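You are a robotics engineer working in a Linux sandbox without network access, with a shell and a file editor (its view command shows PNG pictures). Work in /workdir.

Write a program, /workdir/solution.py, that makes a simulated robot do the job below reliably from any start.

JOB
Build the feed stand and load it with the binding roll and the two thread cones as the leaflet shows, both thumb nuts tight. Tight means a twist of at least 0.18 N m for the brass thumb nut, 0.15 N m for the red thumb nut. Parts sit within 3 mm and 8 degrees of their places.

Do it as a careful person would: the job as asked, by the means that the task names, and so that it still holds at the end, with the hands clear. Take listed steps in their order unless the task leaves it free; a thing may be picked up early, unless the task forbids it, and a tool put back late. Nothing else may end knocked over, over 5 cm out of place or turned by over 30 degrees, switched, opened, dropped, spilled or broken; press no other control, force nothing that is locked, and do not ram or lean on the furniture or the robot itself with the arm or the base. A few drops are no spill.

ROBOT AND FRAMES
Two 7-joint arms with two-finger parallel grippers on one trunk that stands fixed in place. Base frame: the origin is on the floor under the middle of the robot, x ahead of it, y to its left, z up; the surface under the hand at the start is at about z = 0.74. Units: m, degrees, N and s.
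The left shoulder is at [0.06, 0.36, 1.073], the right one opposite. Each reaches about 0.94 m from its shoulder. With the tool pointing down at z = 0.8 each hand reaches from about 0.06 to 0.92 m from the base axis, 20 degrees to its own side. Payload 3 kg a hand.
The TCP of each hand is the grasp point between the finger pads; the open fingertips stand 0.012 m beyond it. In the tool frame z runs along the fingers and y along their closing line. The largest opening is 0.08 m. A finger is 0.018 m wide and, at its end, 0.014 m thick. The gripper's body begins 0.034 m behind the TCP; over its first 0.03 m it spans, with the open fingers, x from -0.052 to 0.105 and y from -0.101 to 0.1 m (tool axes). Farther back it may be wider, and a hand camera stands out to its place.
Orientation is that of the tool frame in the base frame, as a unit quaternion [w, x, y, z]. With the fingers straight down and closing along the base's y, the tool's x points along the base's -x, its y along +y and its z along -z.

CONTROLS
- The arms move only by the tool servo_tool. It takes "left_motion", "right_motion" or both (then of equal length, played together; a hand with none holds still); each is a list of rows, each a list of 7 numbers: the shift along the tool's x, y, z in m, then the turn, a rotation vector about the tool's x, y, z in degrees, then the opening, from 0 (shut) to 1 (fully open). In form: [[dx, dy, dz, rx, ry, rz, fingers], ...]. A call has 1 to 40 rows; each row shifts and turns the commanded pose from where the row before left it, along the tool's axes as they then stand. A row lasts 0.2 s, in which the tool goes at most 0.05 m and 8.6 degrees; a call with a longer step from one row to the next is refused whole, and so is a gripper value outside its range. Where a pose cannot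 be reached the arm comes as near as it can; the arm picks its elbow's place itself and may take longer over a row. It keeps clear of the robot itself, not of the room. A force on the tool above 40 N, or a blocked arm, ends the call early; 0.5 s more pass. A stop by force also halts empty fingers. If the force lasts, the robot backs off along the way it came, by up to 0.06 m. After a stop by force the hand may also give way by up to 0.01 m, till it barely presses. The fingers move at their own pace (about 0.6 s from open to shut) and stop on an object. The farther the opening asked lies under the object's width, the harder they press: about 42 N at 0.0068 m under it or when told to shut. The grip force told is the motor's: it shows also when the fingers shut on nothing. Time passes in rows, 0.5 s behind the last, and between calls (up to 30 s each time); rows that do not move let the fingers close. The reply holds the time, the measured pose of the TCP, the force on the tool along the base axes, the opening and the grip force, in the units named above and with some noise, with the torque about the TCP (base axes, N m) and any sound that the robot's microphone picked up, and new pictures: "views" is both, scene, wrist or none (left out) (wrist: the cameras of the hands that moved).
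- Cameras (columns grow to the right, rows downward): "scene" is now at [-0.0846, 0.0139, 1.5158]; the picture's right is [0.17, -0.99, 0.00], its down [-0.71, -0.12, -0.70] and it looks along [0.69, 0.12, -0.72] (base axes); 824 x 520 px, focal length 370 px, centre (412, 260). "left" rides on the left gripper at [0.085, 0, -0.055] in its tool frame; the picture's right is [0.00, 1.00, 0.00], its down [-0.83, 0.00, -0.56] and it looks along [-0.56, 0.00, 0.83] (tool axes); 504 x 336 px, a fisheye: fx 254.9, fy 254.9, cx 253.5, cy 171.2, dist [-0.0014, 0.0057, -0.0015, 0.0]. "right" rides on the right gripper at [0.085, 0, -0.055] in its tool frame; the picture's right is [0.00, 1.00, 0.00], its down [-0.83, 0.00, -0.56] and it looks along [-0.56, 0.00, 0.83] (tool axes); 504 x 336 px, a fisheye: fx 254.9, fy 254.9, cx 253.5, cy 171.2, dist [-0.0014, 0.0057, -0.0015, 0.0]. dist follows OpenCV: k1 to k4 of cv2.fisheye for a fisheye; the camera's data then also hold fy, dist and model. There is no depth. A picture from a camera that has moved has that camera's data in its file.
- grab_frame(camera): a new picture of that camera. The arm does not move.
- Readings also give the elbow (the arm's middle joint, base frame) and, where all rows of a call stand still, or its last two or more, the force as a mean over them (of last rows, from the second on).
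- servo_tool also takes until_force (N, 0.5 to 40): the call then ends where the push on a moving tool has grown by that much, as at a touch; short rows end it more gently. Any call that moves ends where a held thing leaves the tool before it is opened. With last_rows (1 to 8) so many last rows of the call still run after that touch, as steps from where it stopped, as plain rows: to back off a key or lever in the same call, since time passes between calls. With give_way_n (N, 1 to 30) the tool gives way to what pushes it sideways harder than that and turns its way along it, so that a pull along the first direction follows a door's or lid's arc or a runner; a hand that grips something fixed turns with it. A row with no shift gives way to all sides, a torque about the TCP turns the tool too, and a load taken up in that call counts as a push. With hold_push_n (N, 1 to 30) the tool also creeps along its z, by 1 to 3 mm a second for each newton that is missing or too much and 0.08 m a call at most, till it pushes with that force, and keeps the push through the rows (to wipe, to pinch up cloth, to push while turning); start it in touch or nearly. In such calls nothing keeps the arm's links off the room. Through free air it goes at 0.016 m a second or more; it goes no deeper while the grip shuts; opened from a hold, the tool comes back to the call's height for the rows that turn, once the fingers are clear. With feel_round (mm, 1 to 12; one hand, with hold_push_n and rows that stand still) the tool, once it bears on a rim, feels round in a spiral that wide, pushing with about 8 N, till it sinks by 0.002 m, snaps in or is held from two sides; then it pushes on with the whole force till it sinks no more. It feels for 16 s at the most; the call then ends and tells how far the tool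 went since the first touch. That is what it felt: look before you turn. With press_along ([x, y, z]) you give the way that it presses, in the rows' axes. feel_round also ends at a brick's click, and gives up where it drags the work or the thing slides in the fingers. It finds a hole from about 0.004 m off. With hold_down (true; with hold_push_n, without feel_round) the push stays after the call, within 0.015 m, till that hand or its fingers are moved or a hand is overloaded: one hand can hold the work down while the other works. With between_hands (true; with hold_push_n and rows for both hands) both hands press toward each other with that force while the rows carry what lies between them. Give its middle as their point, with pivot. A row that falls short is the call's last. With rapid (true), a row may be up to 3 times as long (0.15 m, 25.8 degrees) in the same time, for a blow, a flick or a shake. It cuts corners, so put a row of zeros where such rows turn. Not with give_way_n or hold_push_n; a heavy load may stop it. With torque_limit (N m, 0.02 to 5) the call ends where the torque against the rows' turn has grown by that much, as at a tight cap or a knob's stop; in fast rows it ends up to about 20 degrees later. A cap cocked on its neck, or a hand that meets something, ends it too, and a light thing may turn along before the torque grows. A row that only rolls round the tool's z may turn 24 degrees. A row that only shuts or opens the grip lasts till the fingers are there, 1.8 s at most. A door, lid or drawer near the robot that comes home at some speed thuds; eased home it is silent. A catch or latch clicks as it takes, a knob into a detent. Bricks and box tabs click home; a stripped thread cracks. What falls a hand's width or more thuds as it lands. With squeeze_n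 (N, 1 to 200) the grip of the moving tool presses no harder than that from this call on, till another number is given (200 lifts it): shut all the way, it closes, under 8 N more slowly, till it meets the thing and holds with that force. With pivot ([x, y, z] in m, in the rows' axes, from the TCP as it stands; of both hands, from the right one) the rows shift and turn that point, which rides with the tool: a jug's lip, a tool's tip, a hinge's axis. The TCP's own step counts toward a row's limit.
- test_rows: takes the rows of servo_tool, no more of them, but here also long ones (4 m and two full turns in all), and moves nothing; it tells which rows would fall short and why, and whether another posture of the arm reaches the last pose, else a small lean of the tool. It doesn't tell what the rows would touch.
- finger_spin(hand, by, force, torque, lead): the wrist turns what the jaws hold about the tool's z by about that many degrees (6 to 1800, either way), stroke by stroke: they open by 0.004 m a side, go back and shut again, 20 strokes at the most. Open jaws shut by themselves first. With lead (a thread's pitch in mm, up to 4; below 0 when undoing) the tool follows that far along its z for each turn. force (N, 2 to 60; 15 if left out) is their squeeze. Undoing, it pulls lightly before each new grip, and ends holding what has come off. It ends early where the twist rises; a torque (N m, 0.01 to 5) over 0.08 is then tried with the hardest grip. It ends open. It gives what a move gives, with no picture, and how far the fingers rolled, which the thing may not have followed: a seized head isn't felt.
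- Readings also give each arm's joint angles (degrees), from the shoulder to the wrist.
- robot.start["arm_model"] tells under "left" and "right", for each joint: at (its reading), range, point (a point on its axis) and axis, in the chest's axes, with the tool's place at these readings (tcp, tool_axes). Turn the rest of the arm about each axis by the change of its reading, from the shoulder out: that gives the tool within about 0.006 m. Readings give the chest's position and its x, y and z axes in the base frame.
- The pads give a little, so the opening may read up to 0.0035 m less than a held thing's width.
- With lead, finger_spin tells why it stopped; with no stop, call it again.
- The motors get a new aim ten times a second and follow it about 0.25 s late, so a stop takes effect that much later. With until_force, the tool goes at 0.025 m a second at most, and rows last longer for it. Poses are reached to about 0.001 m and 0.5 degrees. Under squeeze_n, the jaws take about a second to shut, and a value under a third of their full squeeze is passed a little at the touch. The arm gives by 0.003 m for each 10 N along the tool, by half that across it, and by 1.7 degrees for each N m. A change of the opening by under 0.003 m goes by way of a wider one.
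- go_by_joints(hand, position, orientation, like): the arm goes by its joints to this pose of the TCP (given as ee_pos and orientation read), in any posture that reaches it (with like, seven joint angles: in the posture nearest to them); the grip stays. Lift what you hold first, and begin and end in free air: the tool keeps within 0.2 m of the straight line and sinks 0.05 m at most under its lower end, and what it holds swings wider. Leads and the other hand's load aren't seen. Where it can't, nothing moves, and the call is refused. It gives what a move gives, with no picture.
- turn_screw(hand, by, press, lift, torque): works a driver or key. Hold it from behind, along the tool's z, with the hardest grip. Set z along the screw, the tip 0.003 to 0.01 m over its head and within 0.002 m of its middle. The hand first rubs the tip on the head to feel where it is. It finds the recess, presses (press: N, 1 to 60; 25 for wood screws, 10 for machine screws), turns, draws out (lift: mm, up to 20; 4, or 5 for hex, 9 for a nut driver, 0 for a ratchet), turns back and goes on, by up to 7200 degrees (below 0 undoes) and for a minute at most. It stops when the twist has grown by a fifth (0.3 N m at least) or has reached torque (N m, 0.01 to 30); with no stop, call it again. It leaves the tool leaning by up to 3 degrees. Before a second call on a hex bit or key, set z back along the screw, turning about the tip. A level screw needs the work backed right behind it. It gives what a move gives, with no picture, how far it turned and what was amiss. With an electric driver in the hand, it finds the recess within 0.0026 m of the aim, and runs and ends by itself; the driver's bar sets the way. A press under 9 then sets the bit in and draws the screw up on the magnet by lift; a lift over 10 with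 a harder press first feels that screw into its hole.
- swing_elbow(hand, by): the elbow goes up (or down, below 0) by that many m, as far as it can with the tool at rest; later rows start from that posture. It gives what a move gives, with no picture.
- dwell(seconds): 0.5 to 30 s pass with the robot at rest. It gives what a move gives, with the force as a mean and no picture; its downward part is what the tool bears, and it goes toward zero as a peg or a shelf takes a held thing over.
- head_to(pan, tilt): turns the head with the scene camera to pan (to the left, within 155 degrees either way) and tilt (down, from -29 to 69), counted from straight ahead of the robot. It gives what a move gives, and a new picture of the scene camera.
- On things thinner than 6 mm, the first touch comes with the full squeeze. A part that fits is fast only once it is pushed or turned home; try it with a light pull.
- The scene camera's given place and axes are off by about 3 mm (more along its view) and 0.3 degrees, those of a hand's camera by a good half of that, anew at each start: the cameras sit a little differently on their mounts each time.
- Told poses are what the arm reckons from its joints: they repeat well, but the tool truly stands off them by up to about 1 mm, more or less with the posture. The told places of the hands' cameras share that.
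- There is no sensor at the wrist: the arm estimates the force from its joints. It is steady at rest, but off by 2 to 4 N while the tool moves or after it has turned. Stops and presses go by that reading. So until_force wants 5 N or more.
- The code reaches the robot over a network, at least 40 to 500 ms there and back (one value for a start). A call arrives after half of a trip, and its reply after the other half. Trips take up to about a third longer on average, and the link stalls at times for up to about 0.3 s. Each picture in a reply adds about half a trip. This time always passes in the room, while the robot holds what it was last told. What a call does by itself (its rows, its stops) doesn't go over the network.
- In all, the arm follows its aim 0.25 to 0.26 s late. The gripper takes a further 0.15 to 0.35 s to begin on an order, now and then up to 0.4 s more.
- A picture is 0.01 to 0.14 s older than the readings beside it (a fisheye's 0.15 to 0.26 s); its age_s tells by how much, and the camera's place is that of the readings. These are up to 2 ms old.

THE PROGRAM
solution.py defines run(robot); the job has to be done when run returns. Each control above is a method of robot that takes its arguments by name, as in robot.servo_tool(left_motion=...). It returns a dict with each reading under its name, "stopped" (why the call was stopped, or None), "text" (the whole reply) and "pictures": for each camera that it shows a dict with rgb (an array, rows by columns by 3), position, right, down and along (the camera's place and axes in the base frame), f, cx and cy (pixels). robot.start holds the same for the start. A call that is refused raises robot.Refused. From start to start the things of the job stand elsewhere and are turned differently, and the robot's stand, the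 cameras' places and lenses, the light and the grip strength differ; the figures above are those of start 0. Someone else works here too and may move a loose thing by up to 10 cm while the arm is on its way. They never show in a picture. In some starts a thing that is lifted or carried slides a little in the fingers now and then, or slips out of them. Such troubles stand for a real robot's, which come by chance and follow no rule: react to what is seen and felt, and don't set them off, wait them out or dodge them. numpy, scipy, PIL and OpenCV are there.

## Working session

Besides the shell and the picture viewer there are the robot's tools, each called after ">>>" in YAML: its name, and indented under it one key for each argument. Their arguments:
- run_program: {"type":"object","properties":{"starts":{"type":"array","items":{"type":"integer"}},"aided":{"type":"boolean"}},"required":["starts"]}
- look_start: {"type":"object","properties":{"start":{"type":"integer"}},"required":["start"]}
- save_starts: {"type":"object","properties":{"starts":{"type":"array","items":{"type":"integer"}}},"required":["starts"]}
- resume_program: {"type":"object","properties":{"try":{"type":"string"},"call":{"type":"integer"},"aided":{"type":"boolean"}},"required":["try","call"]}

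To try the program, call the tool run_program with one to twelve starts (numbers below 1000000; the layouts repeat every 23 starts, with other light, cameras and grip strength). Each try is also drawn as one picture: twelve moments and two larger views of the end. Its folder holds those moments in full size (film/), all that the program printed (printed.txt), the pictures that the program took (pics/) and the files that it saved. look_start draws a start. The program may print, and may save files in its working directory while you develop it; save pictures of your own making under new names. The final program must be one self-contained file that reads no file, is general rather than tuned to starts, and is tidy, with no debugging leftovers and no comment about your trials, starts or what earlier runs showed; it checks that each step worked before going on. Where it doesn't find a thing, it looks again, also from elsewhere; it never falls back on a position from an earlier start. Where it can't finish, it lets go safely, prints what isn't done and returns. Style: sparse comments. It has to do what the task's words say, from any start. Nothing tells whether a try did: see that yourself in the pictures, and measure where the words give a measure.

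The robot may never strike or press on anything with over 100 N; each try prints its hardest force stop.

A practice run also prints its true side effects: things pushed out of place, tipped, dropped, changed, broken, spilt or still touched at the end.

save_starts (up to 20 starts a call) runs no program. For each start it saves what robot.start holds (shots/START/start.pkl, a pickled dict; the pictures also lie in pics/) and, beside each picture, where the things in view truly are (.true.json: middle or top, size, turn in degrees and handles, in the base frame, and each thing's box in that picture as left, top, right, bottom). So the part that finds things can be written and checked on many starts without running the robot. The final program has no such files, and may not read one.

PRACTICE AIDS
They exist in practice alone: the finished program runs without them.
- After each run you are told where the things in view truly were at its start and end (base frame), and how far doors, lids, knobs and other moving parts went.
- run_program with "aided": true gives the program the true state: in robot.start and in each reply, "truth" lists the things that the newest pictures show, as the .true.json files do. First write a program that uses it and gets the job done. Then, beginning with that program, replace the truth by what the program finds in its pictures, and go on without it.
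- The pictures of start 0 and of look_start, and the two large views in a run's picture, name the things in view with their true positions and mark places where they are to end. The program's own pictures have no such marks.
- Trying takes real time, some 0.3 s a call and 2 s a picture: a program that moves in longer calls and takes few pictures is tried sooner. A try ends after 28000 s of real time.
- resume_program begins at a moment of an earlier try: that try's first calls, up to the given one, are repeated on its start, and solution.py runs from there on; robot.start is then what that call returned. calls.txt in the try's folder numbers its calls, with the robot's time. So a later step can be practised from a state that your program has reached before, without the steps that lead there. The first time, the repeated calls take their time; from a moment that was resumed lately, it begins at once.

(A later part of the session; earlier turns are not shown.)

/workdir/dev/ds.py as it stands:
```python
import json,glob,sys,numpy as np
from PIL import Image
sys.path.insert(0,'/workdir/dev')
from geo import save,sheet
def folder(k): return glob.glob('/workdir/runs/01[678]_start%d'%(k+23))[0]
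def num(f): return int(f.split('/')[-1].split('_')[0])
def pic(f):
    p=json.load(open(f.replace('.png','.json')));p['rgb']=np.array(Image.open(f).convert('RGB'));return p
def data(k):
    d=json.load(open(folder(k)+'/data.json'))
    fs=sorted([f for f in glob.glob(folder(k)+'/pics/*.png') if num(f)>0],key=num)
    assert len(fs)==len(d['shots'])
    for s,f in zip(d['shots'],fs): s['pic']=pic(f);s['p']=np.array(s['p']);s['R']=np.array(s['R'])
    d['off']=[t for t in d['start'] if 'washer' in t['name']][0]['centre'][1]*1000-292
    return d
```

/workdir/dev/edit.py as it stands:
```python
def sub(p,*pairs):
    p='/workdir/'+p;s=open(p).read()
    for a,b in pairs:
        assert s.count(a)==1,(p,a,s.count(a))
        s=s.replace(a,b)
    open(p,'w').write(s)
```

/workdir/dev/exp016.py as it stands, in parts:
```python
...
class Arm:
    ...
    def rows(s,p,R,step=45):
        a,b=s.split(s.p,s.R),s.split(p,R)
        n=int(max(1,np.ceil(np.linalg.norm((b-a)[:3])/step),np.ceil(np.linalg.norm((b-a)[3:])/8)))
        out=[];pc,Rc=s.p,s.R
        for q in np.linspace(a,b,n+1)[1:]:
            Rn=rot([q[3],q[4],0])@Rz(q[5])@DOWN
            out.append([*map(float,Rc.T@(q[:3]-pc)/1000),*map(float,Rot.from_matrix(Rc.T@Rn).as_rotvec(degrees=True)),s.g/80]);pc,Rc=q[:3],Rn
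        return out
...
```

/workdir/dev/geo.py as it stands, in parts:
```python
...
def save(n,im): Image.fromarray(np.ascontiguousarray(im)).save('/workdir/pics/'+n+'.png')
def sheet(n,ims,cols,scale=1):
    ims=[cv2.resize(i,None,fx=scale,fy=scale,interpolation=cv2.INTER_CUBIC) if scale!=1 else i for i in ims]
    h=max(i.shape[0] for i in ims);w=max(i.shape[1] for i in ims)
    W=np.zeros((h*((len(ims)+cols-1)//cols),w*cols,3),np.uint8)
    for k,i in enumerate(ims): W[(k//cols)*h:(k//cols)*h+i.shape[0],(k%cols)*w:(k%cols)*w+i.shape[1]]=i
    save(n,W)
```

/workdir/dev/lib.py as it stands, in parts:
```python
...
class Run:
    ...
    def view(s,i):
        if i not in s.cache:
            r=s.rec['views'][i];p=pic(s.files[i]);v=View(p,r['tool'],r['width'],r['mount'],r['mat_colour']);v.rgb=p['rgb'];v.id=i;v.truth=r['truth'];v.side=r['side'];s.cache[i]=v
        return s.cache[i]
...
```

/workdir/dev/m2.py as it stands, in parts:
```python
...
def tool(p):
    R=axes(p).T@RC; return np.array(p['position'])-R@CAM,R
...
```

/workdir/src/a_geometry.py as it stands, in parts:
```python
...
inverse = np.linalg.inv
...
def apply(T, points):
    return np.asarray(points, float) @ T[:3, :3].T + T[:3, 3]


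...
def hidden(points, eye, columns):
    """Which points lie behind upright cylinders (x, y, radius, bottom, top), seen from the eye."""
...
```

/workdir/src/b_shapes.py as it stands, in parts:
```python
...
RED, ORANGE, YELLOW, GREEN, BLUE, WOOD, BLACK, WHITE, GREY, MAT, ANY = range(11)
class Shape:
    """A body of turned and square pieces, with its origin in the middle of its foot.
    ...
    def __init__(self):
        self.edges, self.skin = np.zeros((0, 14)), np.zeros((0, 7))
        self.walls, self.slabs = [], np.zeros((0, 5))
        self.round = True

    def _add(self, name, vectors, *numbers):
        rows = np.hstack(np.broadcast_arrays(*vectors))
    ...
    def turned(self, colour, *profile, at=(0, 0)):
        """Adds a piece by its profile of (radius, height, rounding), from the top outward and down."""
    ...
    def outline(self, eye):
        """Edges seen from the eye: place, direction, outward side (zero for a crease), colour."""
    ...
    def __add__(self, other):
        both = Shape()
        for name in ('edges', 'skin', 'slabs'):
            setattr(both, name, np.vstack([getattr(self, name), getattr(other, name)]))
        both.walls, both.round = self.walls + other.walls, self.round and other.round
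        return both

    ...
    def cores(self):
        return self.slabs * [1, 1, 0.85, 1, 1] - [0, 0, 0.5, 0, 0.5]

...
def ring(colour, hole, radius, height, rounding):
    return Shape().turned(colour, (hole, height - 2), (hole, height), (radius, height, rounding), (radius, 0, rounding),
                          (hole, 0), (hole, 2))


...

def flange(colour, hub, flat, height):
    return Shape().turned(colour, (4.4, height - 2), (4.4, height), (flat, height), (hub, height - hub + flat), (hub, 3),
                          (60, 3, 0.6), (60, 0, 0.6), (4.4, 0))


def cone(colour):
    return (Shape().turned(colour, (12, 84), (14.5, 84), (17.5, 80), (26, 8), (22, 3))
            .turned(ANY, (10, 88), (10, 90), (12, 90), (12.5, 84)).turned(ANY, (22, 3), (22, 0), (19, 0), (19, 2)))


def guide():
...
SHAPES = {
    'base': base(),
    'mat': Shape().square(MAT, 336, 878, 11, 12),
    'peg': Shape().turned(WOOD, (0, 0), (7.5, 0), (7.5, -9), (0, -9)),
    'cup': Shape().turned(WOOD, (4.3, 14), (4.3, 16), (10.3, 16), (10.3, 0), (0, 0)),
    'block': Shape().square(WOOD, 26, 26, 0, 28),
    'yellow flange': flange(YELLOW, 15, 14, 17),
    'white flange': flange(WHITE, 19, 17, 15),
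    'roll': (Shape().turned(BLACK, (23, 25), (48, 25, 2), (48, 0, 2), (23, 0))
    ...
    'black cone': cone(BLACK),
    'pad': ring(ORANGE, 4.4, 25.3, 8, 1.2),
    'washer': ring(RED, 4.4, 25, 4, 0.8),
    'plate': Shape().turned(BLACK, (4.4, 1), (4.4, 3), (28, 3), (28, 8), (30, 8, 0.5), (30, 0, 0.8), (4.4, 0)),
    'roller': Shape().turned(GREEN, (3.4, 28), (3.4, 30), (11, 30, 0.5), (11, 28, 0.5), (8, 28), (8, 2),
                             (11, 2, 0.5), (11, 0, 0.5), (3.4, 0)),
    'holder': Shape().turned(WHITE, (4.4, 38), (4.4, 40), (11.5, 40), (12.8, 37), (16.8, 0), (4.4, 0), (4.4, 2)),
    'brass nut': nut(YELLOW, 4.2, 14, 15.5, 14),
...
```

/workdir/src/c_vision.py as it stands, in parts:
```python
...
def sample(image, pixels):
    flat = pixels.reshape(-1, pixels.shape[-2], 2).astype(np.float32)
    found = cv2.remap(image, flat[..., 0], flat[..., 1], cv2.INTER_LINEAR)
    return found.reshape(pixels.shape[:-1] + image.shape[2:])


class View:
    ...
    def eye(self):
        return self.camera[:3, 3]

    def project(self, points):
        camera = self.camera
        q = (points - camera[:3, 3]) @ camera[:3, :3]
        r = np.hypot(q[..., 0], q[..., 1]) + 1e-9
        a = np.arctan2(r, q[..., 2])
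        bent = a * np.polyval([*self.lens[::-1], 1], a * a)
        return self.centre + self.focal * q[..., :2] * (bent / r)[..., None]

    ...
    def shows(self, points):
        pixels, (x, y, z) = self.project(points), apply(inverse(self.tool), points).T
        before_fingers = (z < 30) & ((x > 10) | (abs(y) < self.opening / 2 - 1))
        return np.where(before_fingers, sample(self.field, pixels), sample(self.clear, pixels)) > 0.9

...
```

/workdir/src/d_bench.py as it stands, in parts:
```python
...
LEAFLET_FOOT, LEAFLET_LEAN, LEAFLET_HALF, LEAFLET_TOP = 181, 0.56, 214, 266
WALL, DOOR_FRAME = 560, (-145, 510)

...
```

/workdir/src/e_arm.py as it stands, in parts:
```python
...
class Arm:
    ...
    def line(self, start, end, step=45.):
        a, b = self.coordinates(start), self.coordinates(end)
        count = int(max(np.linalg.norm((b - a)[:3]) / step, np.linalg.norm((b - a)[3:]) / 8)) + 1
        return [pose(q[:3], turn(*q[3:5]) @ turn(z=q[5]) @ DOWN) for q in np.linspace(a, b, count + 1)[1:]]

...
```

View /workdir/pics/dims.png

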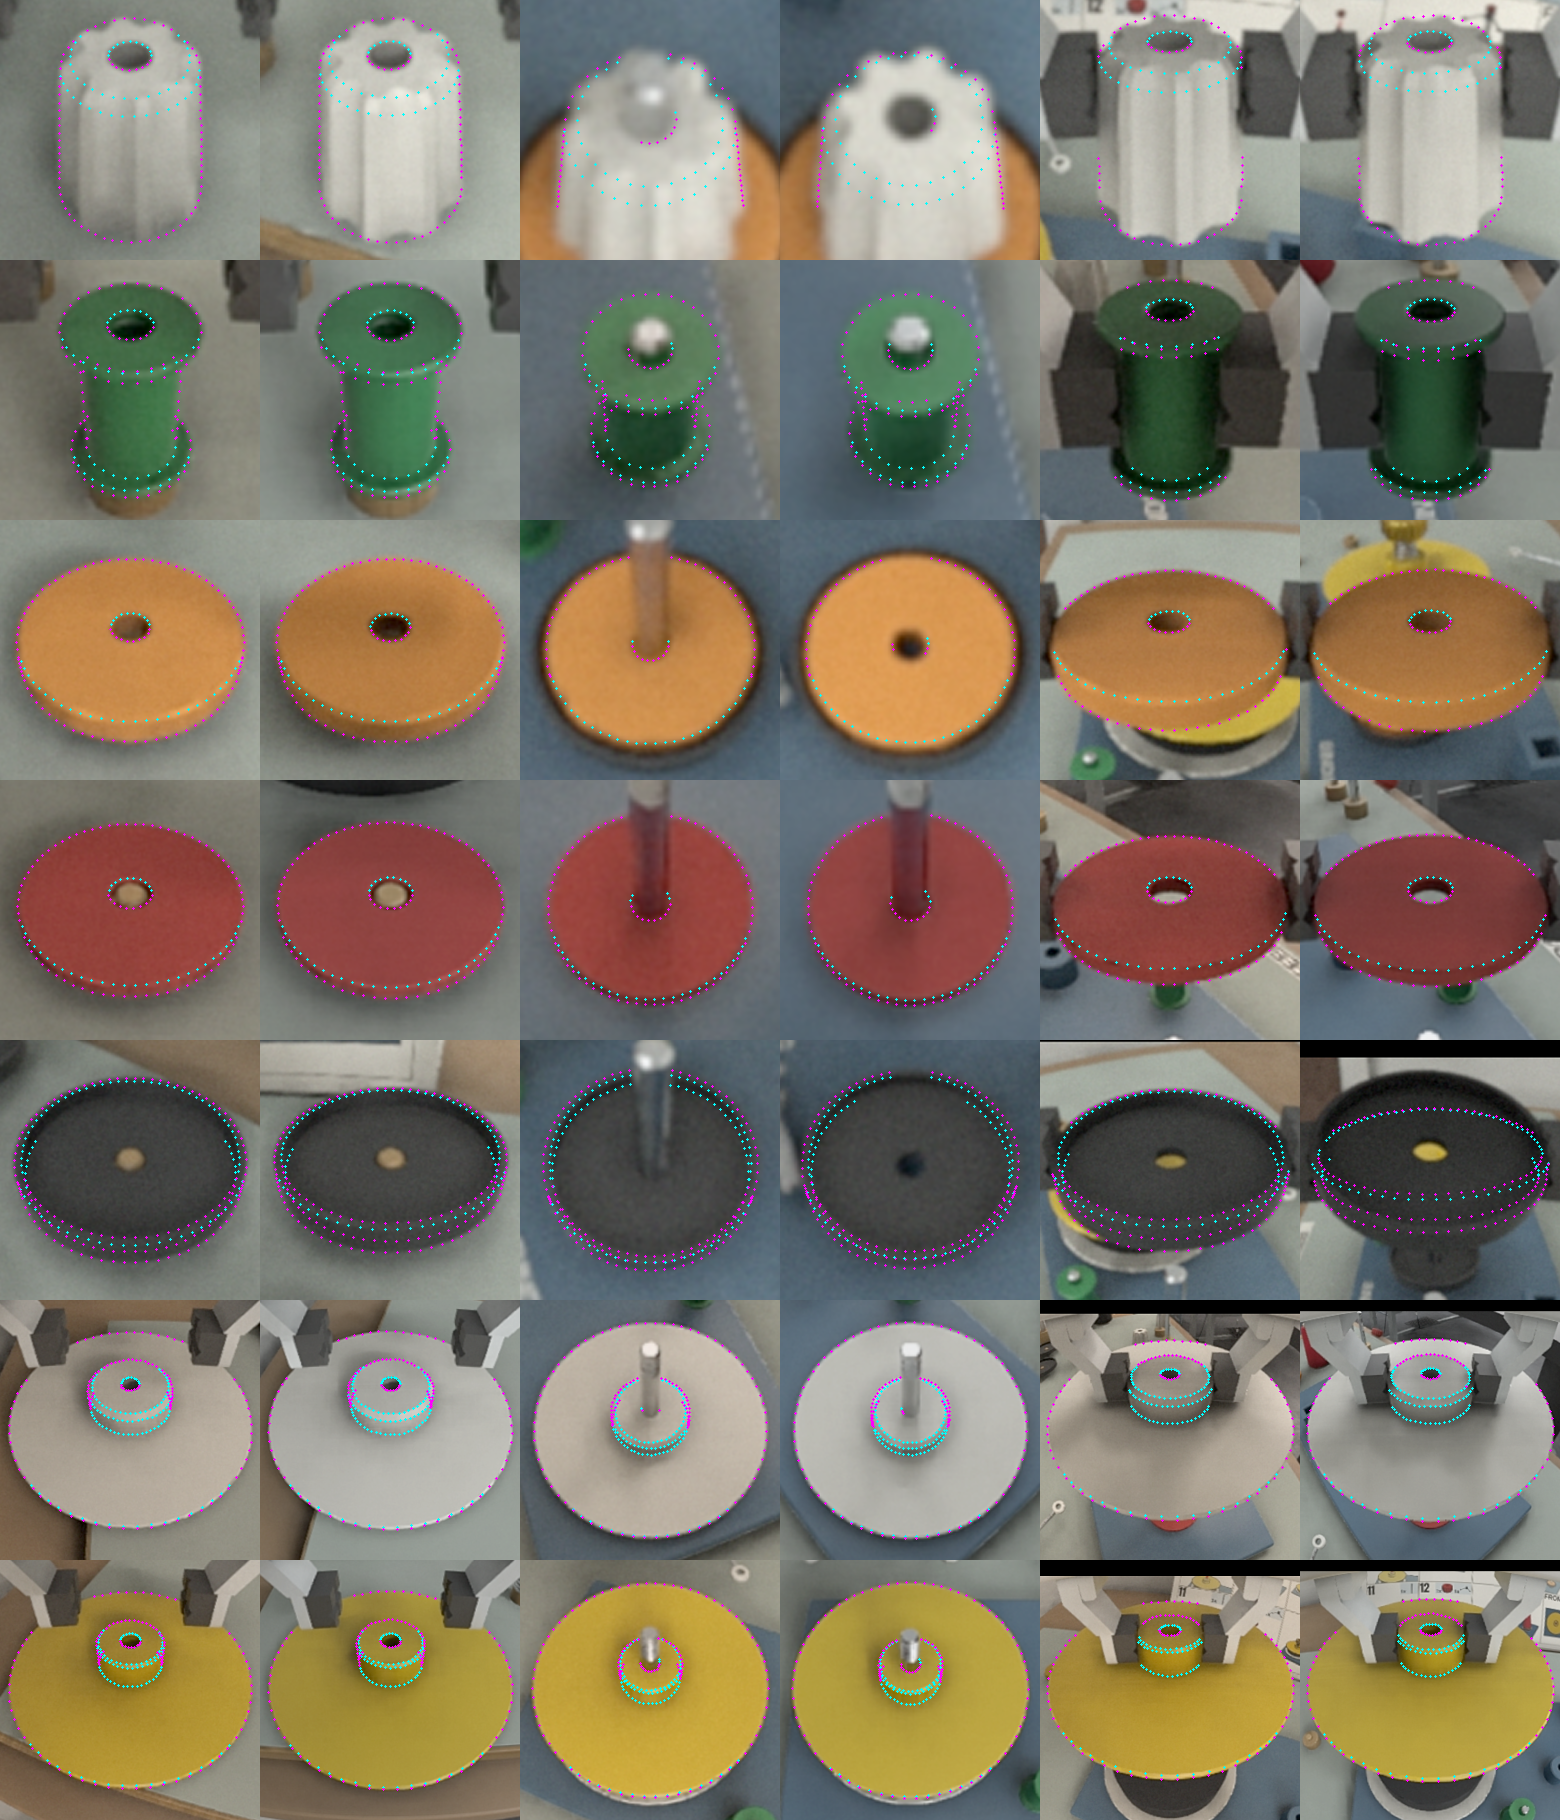

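```bash
cd /workdir/runs; grep -h -B4 -A8 "left the tool" 022_start5/log.txt 022_start16/log.txt | grep -v "^--" | cut -c1-190 | head -70; echo; grep -h " hold " 022_start5/log.txt 022_start16/log.txt | sed 's/slid.*\] \[\([0-9.]*, [0-9.]*\)\]/\1/' | cut -c1-140
```

```text
 255   640 PLAN plate plate right cost 1.9 pitch 9 from [836.0, -168.0, 760.0] 
 257   649   inspect plate [-0.3, 0.3, 0.1] [0.0, -0.1, -0.0] score 0.81 share 0.61 TRUE-est [-0.3, 0.1, 1.0] tilt 0
 258   652   inspect plate [0.0, -0.2, 0.5] [-0.1, -0.0, 0.0] score 0.83 share 0.58 TRUE-est [-0.3, 0.3, 0.4] tilt 0
 261   658   grip w 58.8 (60.0) F [-0.2, -0.4, 0.1] 17.6
 262   660 STOPPED stopped in row 5 (right hand): the held thing left the tool; the commanded pose is now the measured one [834.2, -168.5, 814.5]
 262   660 TROUBLE the right arm was stopped: stopped in row 5 (right hand): the held thing left the tool; the commanded pose is now the measured one
 267   676 found plate 0.56 [872.3, 184.6, 757.7] t50 False
 267   676 PLAN plate none
 267   676 TROUBLE there is no way to take the plate
 273   698 found plate 0.0
 278   719 found plate 0.71 [830.9, -169.5, 759.0] t0 True
 278   719 PLAN plate plate right cost 1.8 pitch 9 from [831.0, -169.0, 759.0] 
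 280   728   inspect plate [-1.3, 0.0, -0.9] [0.0, -0.1, 0.0] score 0.59 share 0.34 TRUE-est [-0.7, -0.5, 4.9] tilt 23
 281   732   inspect plate [0.1, -0.1, -0.3] [0.0, -0.0, 0.0] score 0.56 share 0.30 TRUE-est [-0.8, -0.4, 5.2] tilt 23
 321   815 PLAN pad pad right cost 0.9 pitch 0 from [747.0, -257.0, 761.0] 
 322   820   inspect pad [-0.1, -0.1, 0.1] [0.1, -0.1, -0.0] score 0.92 share 0.75 TRUE-est [0.3, 0.6, 0.2] tilt 0
 323   824   inspect pad [0.2, 0.1, -0.3] [-0.1, -0.2, -0.0] score 0.98 share 0.73 TRUE-est [0.1, 0.5, 0.5] tilt 0
 326   830   grip w 50.4 (50.6) F [-0.6, 0.5, 0.9] 9.9
 328   833 STOPPED stopped in row 1 (right hand): the held thing left the tool; the commanded pose is now the measured one [747.7, -256.6, 814.6]
 328   833 TROUBLE the right arm was stopped: stopped in row 1 (right hand): the held thing left the tool; the commanded pose is now the measured one
 333   847 found pad 1.02 [747.2, -256.3, 759.5] t0 False
 333   847 PLAN pad pad right cost 0.9 pitch 0 from [747.0, -256.0, 760.0] 
 334   853   inspect pad [-0.1, -0.1, 1.3] [0.0, -0.2, -0.0] score 0.94 share 0.72 TRUE-est [-0.1, 0.4, 0.1] tilt 0
 335   857   inspect pad [0.2, 0.2, -0.4] [-0.1, -0.3, -0.0] score 0.98 share 0.73 TRUE-est [-0.2, 0.2, 0.5] tilt 0
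 338   863   grip w 50.0 (50.6) F [-0.1, 1.2, 0.8] 10.2
 340   871   hold firm [0.2, 0.1, -0.3] [0.1, -0.2, -0.0] slid [0.6, 0.2, -0.5] [0.5, -0.0, -0.0] [0.79, 0.8] TRUE-est [0.5, 0.1, -0.1] tilt 2
 340   871   host base [-0.1, 0.2, 0.1] [-0.0, 0.0, -0.0] share 0.85 at [694.4, 61.2, 751.2] t0.1
 340   871   host pin [0.2, 0.1, 0.0] [-0.0, 0.1, -0.0] share 0.06 at [676.5, -60.0, 762.6] t1.1
 254   570 PLAN plate plate right cost 2.1 pitch 17 from [835.0, -118.0, 759.0] 
 257   582   inspect plate [-0.1, -0.0, 0.6] [0.1, -0.2, -0.0] score 0.83 share 0.58 TRUE-est [-0.1, -0.3, 1.0] tilt 0
 258   585   inspect plate [-0.0, -0.1, 0.6] [0.0, 0.2, 0.0] score 0.82 share 0.51 TRUE-est [-0.1, -0.2, 0.4] tilt 0
 261   590   grip w 58.7 (60.0) F [0.6, -1.1, -0.7] 18.7
 262   592 STOPPED stopped in row 5 (right hand): the held thing left the tool; the commanded pose is now the measured one [833.3, -118.4, 819.7]
 262   592 TROUBLE the right arm was stopped: stopped in row 5 (right hand): the held thing left the tool; the commanded pose is now the measured one
 267   607 found plate 0.56 [873.2, 227.2, 760.9] t57 False
 267   607 PLAN plate none
 267   607 TROUBLE there is no way to take the plate
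 273   626 found plate 0.0
 278   646 found plate 0.81 [836.2, -118.0, 759.3] t0 True
 278   646 PLAN plate plate right cost 2.1 pitch 17 from [836.0, -118.0, 759.0] 
 280   654   inspect plate [-0.5, 0.4, 0.7] [0.0, -0.1, -0.0] score 0.83 share 0.60 TRUE-est [0.3, -0.4, 1.1] tilt 0
 281   657   inspect plate [-0.1, -0.4, 0.8] [-0.1, 0.2, 0.0] score 0.83 share 0.54 TRUE-est [0.3, -0.0, 0.2] tilt 0

  34   124   hold firm [-0.4, 0.1, -0.1] [0.0, -0.0, 0.0] 0.64, 0.69 TRUE-est [0.0, 0.7, 0.3] tilt 0
  49   158   hold firm [-0.3, -0.0, -0.2] [0.2, 0.1, -0.0] 0.91, 0.95 TRUE-est [0.4, -0.3, 0.9] tilt 1
  64   195   hold firm [-0.4, 0.0, -0.1] [0.0, -0.4, 0.0] 0.37, 0.38 TRUE-est [-0.5, -0.2, 1.1] tilt 0
  79   229   hold firm [-0.8, -0.0, -0.1] [0.1, -0.3, 0.1] 0.77, 0.78 TRUE-est [-0.3, -0.3, 0.0] tilt 0
  99   278   hold firm [-0.2, -0.0, -0.1] [0.1, -0.0, 0.0] 0.78, 0.78 TRUE-est [0.2, -0.0, 1.3] tilt 1
 114   314   hold firm [-0.0, 0.0, -0.1] [0.0, -0.1, -0.0] 0.73, 0.82 TRUE-est [-0.3, -0.2, 1.8] tilt 0
 129   345   hold firm [-0.0, 0.0, -0.2] [-0.0, -0.5, -0.0] 0.91, 0.89 
 214   551   hold firm [-0.4, 0.0, -0.3] [-0.0, -0.2, 0.0] 0.48, 0.54 TRUE-est [0.3, -0.0, 1.1] tilt 0
 231   586   hold firm [-0.1, -0.0, -0.3] [-0.0, -0.0, 0.0] 0.48, 0.39 TRUE-est [0.2, 0.3, 0.2] tilt 0
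 247   625   hold firm [0.0, 0.1, 0.0] [0.1, -0.0, 0.0] 0.71, 0.71 TRUE-est [-0.5, 0.6, 0.6] tilt 1
 286   744   hold firm [-0.0, 0.0, 0.1] [-0.0, -0.1, 0.0] 0.44, 0.65 TRUE-est [0.1, -0.5, 5.7] tilt 22
 290   751   hold firm [0.1, 0.1, 0.1] [-0.0, -0.1, -0.0] 0.43, 0.67 TRUE-est [0.3, 0.2, 5.6] tilt 21
 296   762   hold firm [-0.1, 0.0, -0.0] [-0.0, 0.0, 0.0] 0.43, 0.66 TRUE-est [0.4, -0.3, 6.3] tilt 20
 313   801   hold firm [0.2, 0.1, -0.2] [0.1, 0.1, 0.0] 0.79, 0.79 TRUE-est [-0.0, 0.9, -0.2] tilt 1
 340   871   hold firm [0.2, 0.1, -0.3] [0.1, -0.2, -0.0] 0.79, 0.8 TRUE-est [0.5, 0.1, -0.1] tilt 2
 355   901   hold firm [0.0, -0.1, 0.2] [0.0, -0.1, 0.0] 0.37, 0.58 TRUE-est [-1.0, 0.5, 0.6] tilt 0
 370   935   hold firm [0.6, -0.1, 0.3] [0.0, 0.3, -0.0] 0.36, 0.47 TRUE-est [1.5, 0.6, -0.4] tilt 1
  34   113   hold firm [-0.3, 0.1, -0.4] [-0.0, 0.1, 0.0] 0.53, 0.65 TRUE-est [0.2, 0.2, 1.1] tilt 0
  49   141   hold firm [-0.3, 0.1, -0.4] [-0.1, -0.3, -0.0] 0.94, 0.94 TRUE-est [0.2, 0.4, 0.6] tilt 1
  64   172   hold firm [-0.2, 0.1, 0.2] [-0.0, -0.3, 0.0] 0.38, 0.38 TRUE-est [-0.3, 0.4, 0.6] tilt 0
  79   202   hold firm [0.2, 0.5, 0.1] [-0.1, -0.2, 0.0] 0.66, 0.66 TRUE-est [0.0, 0.1, 0.1] tilt 0
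  99   246   hold firm [-0.1, 0.1, -0.1] [0.0, 0.3, -0.0] 0.8, 0.8 TRUE-est [0.1, 0.3, 1.0] tilt 0
 114   276   hold firm [-0.2, 0.1, -0.2] [0.0, 0.0, 0.0] 0.75, 0.77 TRUE-est [-0.2, 0.7, 1.0] tilt 0
 129   303   hold firm [-0.1, 0.1, -0.4] [0.0, -0.1, 0.0] 0.91, 0.89 
 214   492   hold firm [0.1, -0.0, -0.1] [0.0, 0.0, 0.0] 0.37, 0.57 TRUE-est [0.9, 0.6, 2.2] tilt 0
 229   520   hold firm [-0.2, 0.0, -0.6] [0.0, -0.0, -0.0] 0.59, 0.55 TRUE-est [0.2, -0.3, 1.0] tilt 0
 246   558   hold firm [0.0, 0.1, -0.2] [0.1, 0.3, 0.0] 0.65, 0.64 TRUE-est [-0.1, -0.1, 1.0] tilt 0
 286   670   hold firm [0.1, 0.0, 0.4] [0.2, 0.4, -0.1] 0.66, 0.66 TRUE-est [0.1, -0.4, 0.9] tilt 0
 303   707   hold firm [-0.1, 0.0, -0.3] [0.1, -0.1, 0.0] 0.86, 0.84 TRUE-est [0.0, -0.2, 0.8] tilt 1
 318   738   hold firm [0.1, 0.1, -0.5] [0.0, -0.0, 0.0] 0.86, 0.86 TRUE-est [-0.7, 1.0, 0.1] tilt 1
 333   769   hold firm [0.2, 0.1, 0.0] [0.0, 0.1, 0.0] 0.41, 0.42 TRUE-est [-0.6, -0.6, 0.4] tilt 1
 356   836   hold firm [0.0, -0.1, 0.0] [0.0, 0.1, 0.0] 0.43, 0.52 TRUE-est [0.5, 0.5, 0.7] tilt 1
 362   846   hold firm [-0.0, -0.1, -0.2] [0.1, 0.1, 0.0] 0.4, 0.52 TRUE-est [0.2, -0.3, 0.2] tilt 1
 368   855   hold firm [-0.0, -0.2, -0.1] [0.1, 0.0, 0.0] 0.4, 0.5 TRUE-est [0.3, 0.6, 0.4] tilt 1
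 374   864   hold firm [-0.1, -0.0, -0.1] [0.0, -0.0, -0.0] 0.39, 0.62 TRUE-est [0.5, 0.5, 0.4] tilt 1
 380   873   hold firm [0.1, -0.0, -0.0] [0.0, 0.0, 0.0] 0.42, 0.63 TRUE-est [0.2, 0.7, 0.4] tilt 1
 387   885   hold firm [0.2, -0.0, -0.0] [0.0, 0.1, 0.0] 0.38, 0.54 TRUE-est [0.1, 0.7, 0.4] tilt 1
 399   915   hold firm [0.6, 0.1, 0.2] [-0.1, 0.3, -0.0] 0.45, 0.54 TRUE-est [0.7, 0.3, -0.1] tilt 1
 405   924   hold firm [0.1, 0.3, 0.1] [-0.1, 0.1, 0.0] 0.44, 0.54 TRUE-est [1.2, 0.6, -0.2] tilt 0
 411   933   hold firm [0.0, 0.3, -0.1] [-0.1, 0.1, 0.0] 0.45, 0.55 TRUE-est [1.0, 0.3, -0.5] tilt 1
 417   942   hold firm [0.1, 0.1, -0.0] [-0.0, 0.1, -0.0] 0.44, 0.56 TRUE-est [0.9, 0.4, 0.1] tilt 2
 423   951   hold firm [0.0, 0.1, -0.1] [-0.0, 0.0, 0.0] 0.44, 0.56 TRUE-est [0.7, 0.0, -0.4] tilt 1
 430   963   hold firm [0.1, 0.0, -0.1] [-0.0, 0.1, -0.0] 0.42, 0.62 TRUE-est [0.1, 0.9, -0.2] tilt 0
 442   993   hold firm [0.1, -0.2, 0.1] [0.1, -0.0, 0.0] 0.48, 0.66 TRUE-est [0.4, 0.7, -0.5] tilt 2
 448  1003   hold firm [0.6, -0.1, 0.3] [0.0, 0.3, 0.0] 0.36, 0.51 TRUE-est [1.2, 0.3, 0.3] tilt 1
 454  1012   hold firm [0.4, 0.0, -0.0] [-0.0, 0.2, 0.0] 0.38, 0.63 TRUE-est [1.3, 0.4, 0.2] tilt 2
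 460  1021   hold firm [0.1, -0.0, -0.2] [-0.0, 0.1, 0.0] 0.41, 0.51 TRUE-est [0.7, 0.3, 0.2] tilt 1
 466  1030   hold firm [0.0, -0.2, 0.0] [0.0, -0.1, -0.0] 0.43, 0.58 TRUE-est [0.7, 0.6, -0.2] tilt 11
 473  1042   hold firm [-0.2, 0.1, -0.3] [-0.0, 0.0, 0.0] 0.39, 0.51 TRUE-est [0.6, 1.1, 0.3] tilt 0
```

```bash
cd /workdir/dev; grep -n "STOPPED\|PLAN yellow" ../runs/022_start1/log.txt | cut -c1-260 | head; cat > t27.py <<'E'
from lib import *
r=Run('022_1')
for m in r.rec['moves']:
    if 90<=m[0]<=100: print(m[0],m[1],m[2][:3,3].round(),m[3][:3,3].round(),m[4],m[6],m[8])
ims=[]
for i in sorted(r.files):
    v=r.view(i)
    if v.side=='left' and v.tool[1,3]>380:
        print(i,v.tool[:3,3].round());ims.append(cv2.resize((255*(v.rgb/255.)**0.7).astype(np.uint8),None,fx=1.5,fy=1.5))
sheet('show',ims[:6],2)
E
OMP_NUM_THREADS=1 python t27.py
```

```text
65:  92   223 PLAN yellow flange yellow flange left cost 1.9 pitch 25 from [638.0, 500.0, 753.0] 
66:  93   227 STOPPED stopped in row 14 (left hand): the force on the tool passed its limit at 40 N (the readings are from after the stop); the commanded pose is now the measured one [640.2, 511.3, 868.2]
68:  95   230 PLAN yellow flange yellow flange left cost 1.9 pitch 25 from [638.0, 500.0, 753.0] 
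69:  96   231 STOPPED stopped in row 3 (left hand): the force on the tool passed its limit at 40 N (the readings are from after the stop); the commanded pose is now the measured one [641.1, 509.5, 881.2]
71:  98   234 PLAN yellow flange yellow flange left cost 1.9 pitch 25 from [638.0, 500.0, 753.0] 
72:  99   236 STOPPED stopped in row 4 (left hand): the force on the tool passed its limit at 40 N (the readings are from after the stop); the commanded pose is now the measured one [641.3, 509.7, 850.1]
74: 101   238 PLAN yellow flange yellow flange left cost 1.9 pitch 25 from [638.0, 500.0, 753.0] 
75: 102   240 STOPPED stopped in row 3 (left hand): the force on the tool passed its limit at 40 N (the readings are from after the stop); the commanded pose is now the measured one [641.2, 510.7, 875.6]
90 left [679. 209. 800.] [679. 208. 800.] [ 0.6  0.7 -0.3] [10.7, 38.0, 3.2, 106.5, -3.6, 35.4, -56.0] [0.3141, 0.307, 1.2709]
91 left [681. 202. 800.] [681. 202. 800.] [1.3 1.4 0.2] [11.0, 38.6, 3.4, 105.4, -3.5, 36.5, -55.6] [0.316, 0.3058, 1.269]
92 left [678. 211. 885.] [678. 211. 885.] [2.1 0.7 0.7] [9.2, 28.3, 4.6, 108.2, -2.6, 43.4, -57.0] [0.278, 0.3181, 1.3121]
93 left [639. 515. 842.] [640. 511. 868.] [-0.1 -1.4 -0.7] [9.6, 31.3, -22.4, 108.1, -4.7, 52.7, 1.5] [0.2911, 0.3531, 1.3039]
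94 left [640. 511. 868.] [640. 511. 868.] [-0.4 -2.  -1.6] [9.3, 31.2, -22.1, 108.1, -4.2, 52.8, 1.0] [0.291, 0.3538, 1.304]
95 left [640. 511. 900.] [640. 510. 900.] [-1.3 -0.5 -3.4] [9.8, 27.8, -22.7, 107.9, -5.2, 56.2, 1.0] [0.2771, 0.3552, 1.317]
96 left [639. 515. 842.] [641. 509. 881.] [ 0.9  1.  -2.2] [9.4, 30.0, -22.1, 107.8, -4.7, 54.3, 1.0] [0.286, 0.354, 1.3089]
97 left [641. 509. 881.] [641. 510. 882.] [ 0.9 -0.5 -3.6] [9.2, 29.9, -22.0, 107.8, -4.4, 54.5, 0.7] [0.286, 0.3549, 1.309]
98 left [641. 510. 912.] [640. 510. 911.] [-0.6 -2.1 -2.2] [9.6, 26.9, -22.5, 107.4, -5.3, 57.6, 0.6] [0.2731, 0.3559, 1.3201]
99 left [639. 515. 842.] [641. 510. 850.] [ 0.2  1.  -2.2] [8.2, 33.2, -20.9, 107.6, -3.5, 51.4, 0.2] [0.2989, 0.355, 1.2951]
100 left [641. 510. 850.] [642. 509. 850.] [ 0.5 -0.6 -2.6] [7.9, 33.2, -20.7, 107.6, -3.1, 51.5, -0.3] [0.2989, 0.3561, 1.295]
7 [ 578.  440. 1020.]
8 [ 767.  390. 1020.]
58 [791. 485. 840.]
59 [790. 485. 798.]
```

View /workdir/pics/show.png

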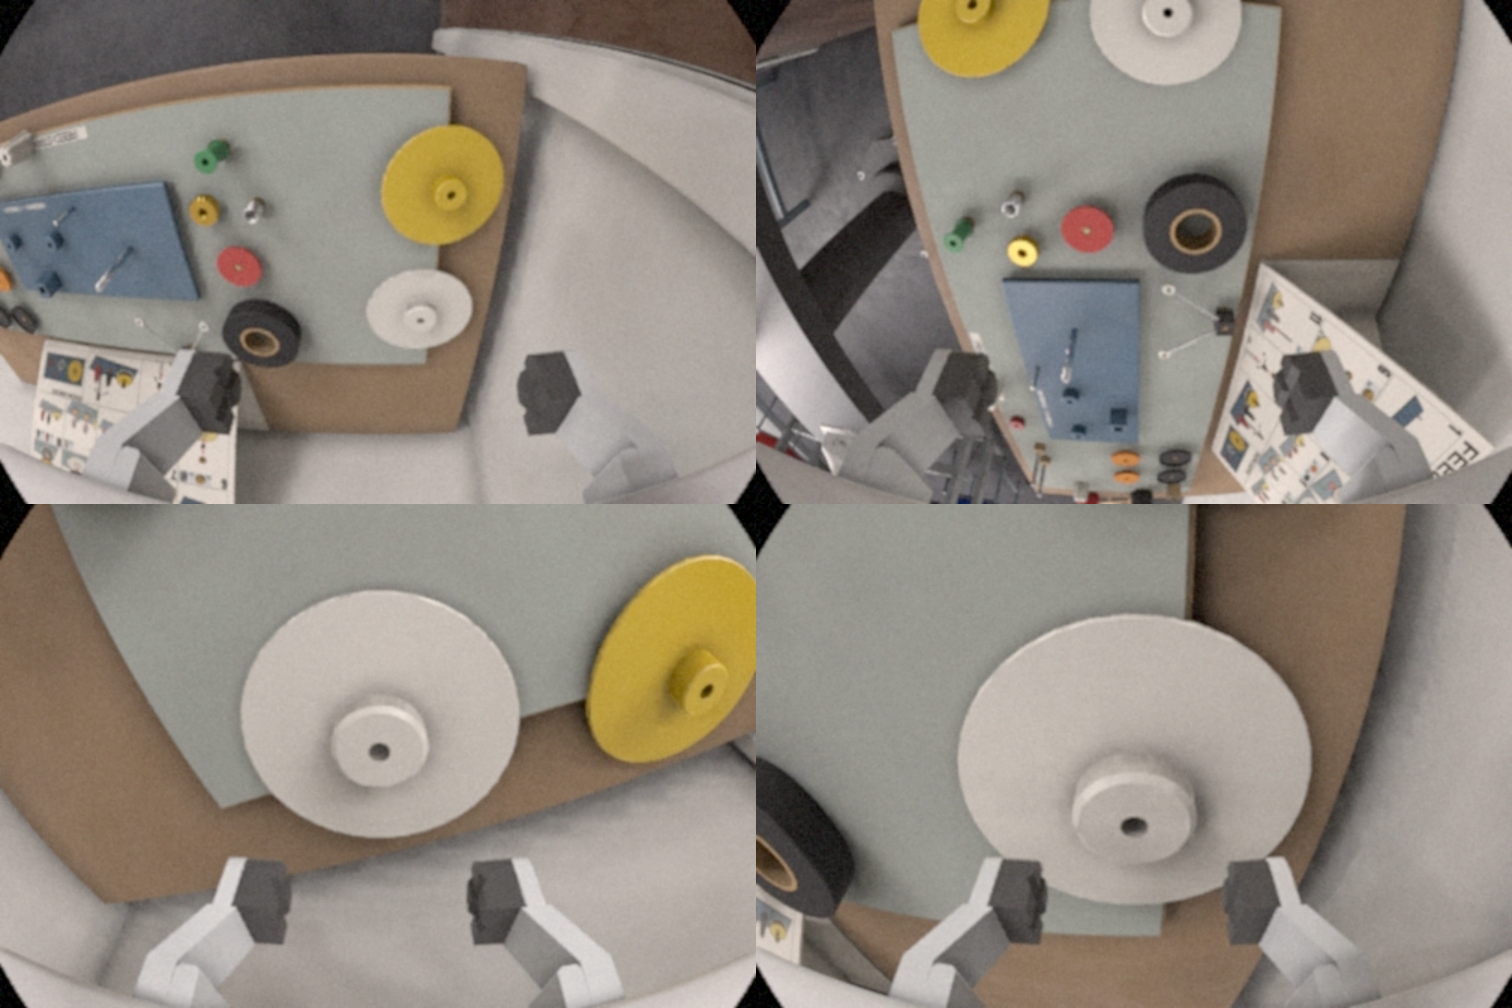

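```bash
cd /workdir/dev; cat > t28.py <<'E'
from lib import *
r=Run('022_1');ims=[]
for i in (7,8,58,59):
    v=r.view(i);im=cv2.resize(np.clip(255*((v.rgb/255.)**1.6)*1.8,0,255).astype(np.uint8),None,fx=1.5,fy=1.5,interpolation=cv2.INTER_CUBIC)
    # azimuth profile: unwrap about the vertical through the eye
    az=np.radians(np.arange(0,200,0.25));el=np.radians(np.arange(0,-80,-0.5))
    D=np.stack([np.cos(el)[:,None]*np.cos(az),np.cos(el)[:,None]*np.sin(az),np.sin(el)[:,None]+0*az],-1)
    U=sample(v.rgb.astype(np.float32),v.project(v.eye+100*D));U=np.clip(255*((U/255.)**1.6)*1.8,0,255).astype(np.uint8)
    U=cv2.resize(U,None,fx=2,fy=2,interpolation=cv2.INTER_CUBIC)
    for a in range(0,200,10): cv2.line(U,(a*8,0),(a*8,12),(255,0,0));cv2.putText(U,str(a),(a*8+2,24),0,0.45,(255,0,0))
    print(i,v.eye.round());ims.append(U)
import PIL.Image;PIL.Image.fromarray(np.vstack(ims)).save('/workdir/pics/show.png')
E
OMP_NUM_THREADS=1 python t28.py
```

```text
7 [ 496.  441. 1074.]
8 [ 768.  471. 1074.]
58 [762. 409. 894.]
59 [709. 485. 851.]
```

View /workdir/pics/show.png

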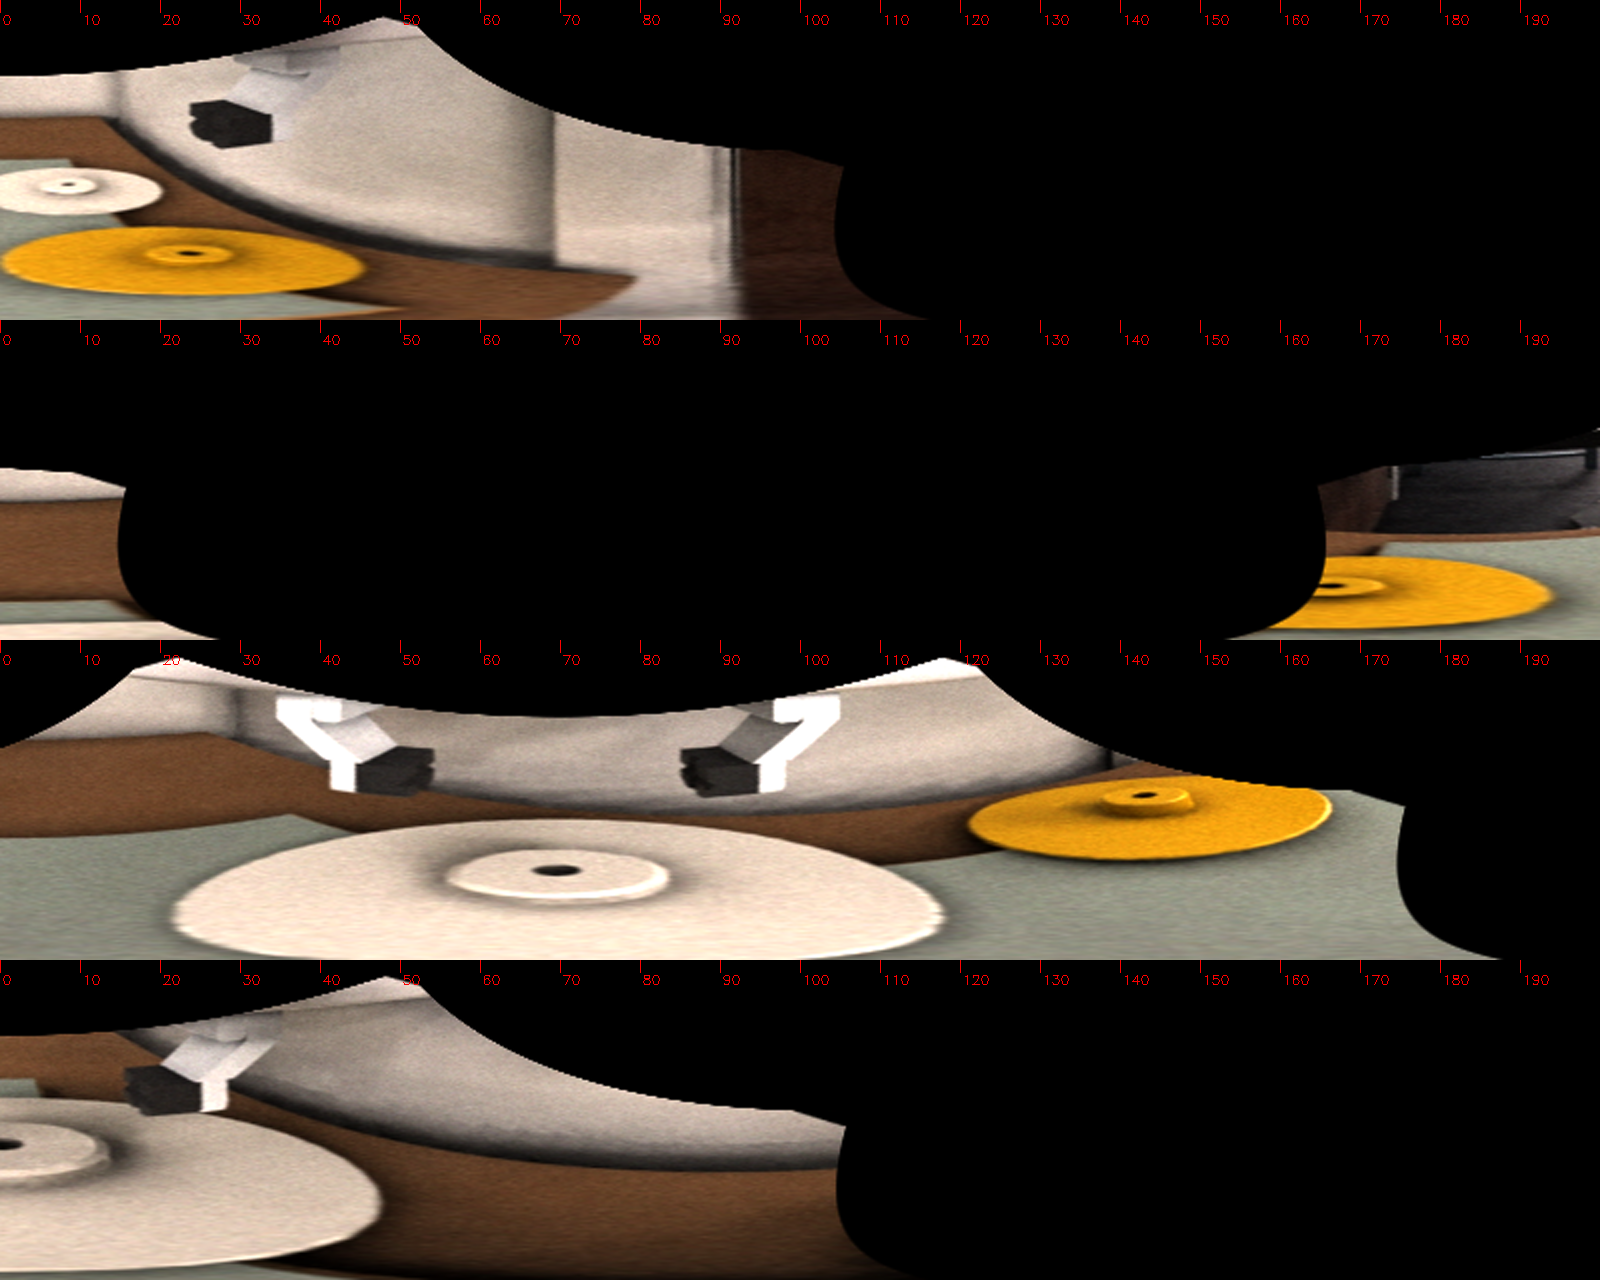

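```bash
cd /workdir/dev; python - <<'E'
from edit import sub
sub('src/d_bench.py',("WALL, DOOR_FRAME = 560,","WALL, DOOR_FRAME = 540,"))
sub('src/b_shapes.py',
("""        self.round = True

""","""        self.round, self.solid_to = True, np.inf

"""),
("""        both.walls, both.round = self.walls + other.walls, self.round and other.round
""","""        both.walls, both.round, both.solid_to = self.walls + other.walls, self.round and other.round, self.solid_to
"""),
("return self.slabs * [1, 1, 0.85, 1, 1] - [0, 0, 0.5, 0, 0.5]","return np.minimum(self.slabs * [1, 1, 0.85, 1, 1] - [0, 0, 0.5, 0, 0.5], [np.inf] * 4 + [self.solid_to])"),
("""def flange(colour, hub, flat, height):
    return Shape().turned(colour, (4.4, height - 2), (4.4, height), (flat, height), (hub, height - hub + flat), (hub, 3),
                          (60, 3, 0.6), (60, 0, 0.6), (4.4, 0))
""","""def flange(colour, hub, flat, height):
    return Shape().turned(colour, (4.3, height - 2), (4.3, height), (flat, height), (hub, height - hub + flat), (hub, 3.5),
                          (59.8, 3.5, 0.6), (59.8, 0, 0.6), (4.3, 0))


def plate():
    shape = Shape().turned(BLACK, (4.4, 0.5), (4.4, 3), (28, 3), (28, 8), (30, 8, 0.5), (30, 0, 0.8), (4.4, 0), (4.4, 0.5))
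    shape.solid_to = 0
    return shape
"""),
("flange(YELLOW, 15, 14, 17)","flange(YELLOW, 15, 14, 17.5)"),("flange(WHITE, 19, 17, 15)","flange(WHITE, 19.2, 17, 15.4)"),
("ring(ORANGE, 4.4, 25.3, 8, 1.2)","ring(ORANGE, 4.35, 25.5, 8.2, 1.3)"),("ring(RED, 4.4, 25, 4, 0.8)","ring(RED, 4.7, 24.85, 4.3, 0.65)"),
("Shape().turned(BLACK, (4.4, 1), (4.4, 3), (28, 3), (28, 8), (30, 8, 0.5), (30, 0, 0.8), (4.4, 0)),\n    'roller'","plate(),\n    'roller'"),
("""(3.4, 28), (3.4, 30), (11, 30, 0.5), (11, 28, 0.5), (8, 28), (8, 2),
                             (11, 2, 0.5), (11, 0, 0.5), (3.4, 0)),""","""(3.45, 28), (3.45, 30.2), (10.8, 30.2, 0.6), (10.8, 28, 0.6), (8, 28), (8, 2.2),
                             (10.8, 2.2, 0.6), (10.8, 0, 0.6), (3.45, 0), (3.45, 2)),"""),
("(4.4, 38), (4.4, 40), (11.5, 40), (12.8, 37), (16.8, 0), (4.4, 0), (4.4, 2)","(4.1, 38), (4.1, 40.5), (11.4, 40.5), (13.5, 38), (17.4, 0), (4.1, 0), (4.1, 2)"))
E
cat > t29.py <<'E'
from lib import *
r=Run('022_5')
for f in r.fits:
    if f['name']=='holder' and f['kind']=='onpost':
        v=r.view(f['views'][-1]);sh=SHAPES['holder'];rows=sh.outline(apply(inverse(f['T']),v.eye));P=apply(f['T'],rows[:,:3])
        print(f['call'],v.tool[:3,3].round(),f['T'][:3,3].round(),v.shows(P).mean(),hidden(P,v.eye,f['others']).mean(),v.project(P).max(0))
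        for c in f['others']:
            if hidden(P,v.eye,c[None]).mean()>0.1: print('   ',c.round())
E
OMP_NUM_THREADS=1 python t29.py
```

```text
363 [675.  38. 946.] [676.  39. 794.] 1.0 0.08 [274.34718405 152.40506377]
378 [677. -59. 943.] [677. -60. 796.] 1.0 0.09271523178807947 [275.1841814  155.19685363]
```

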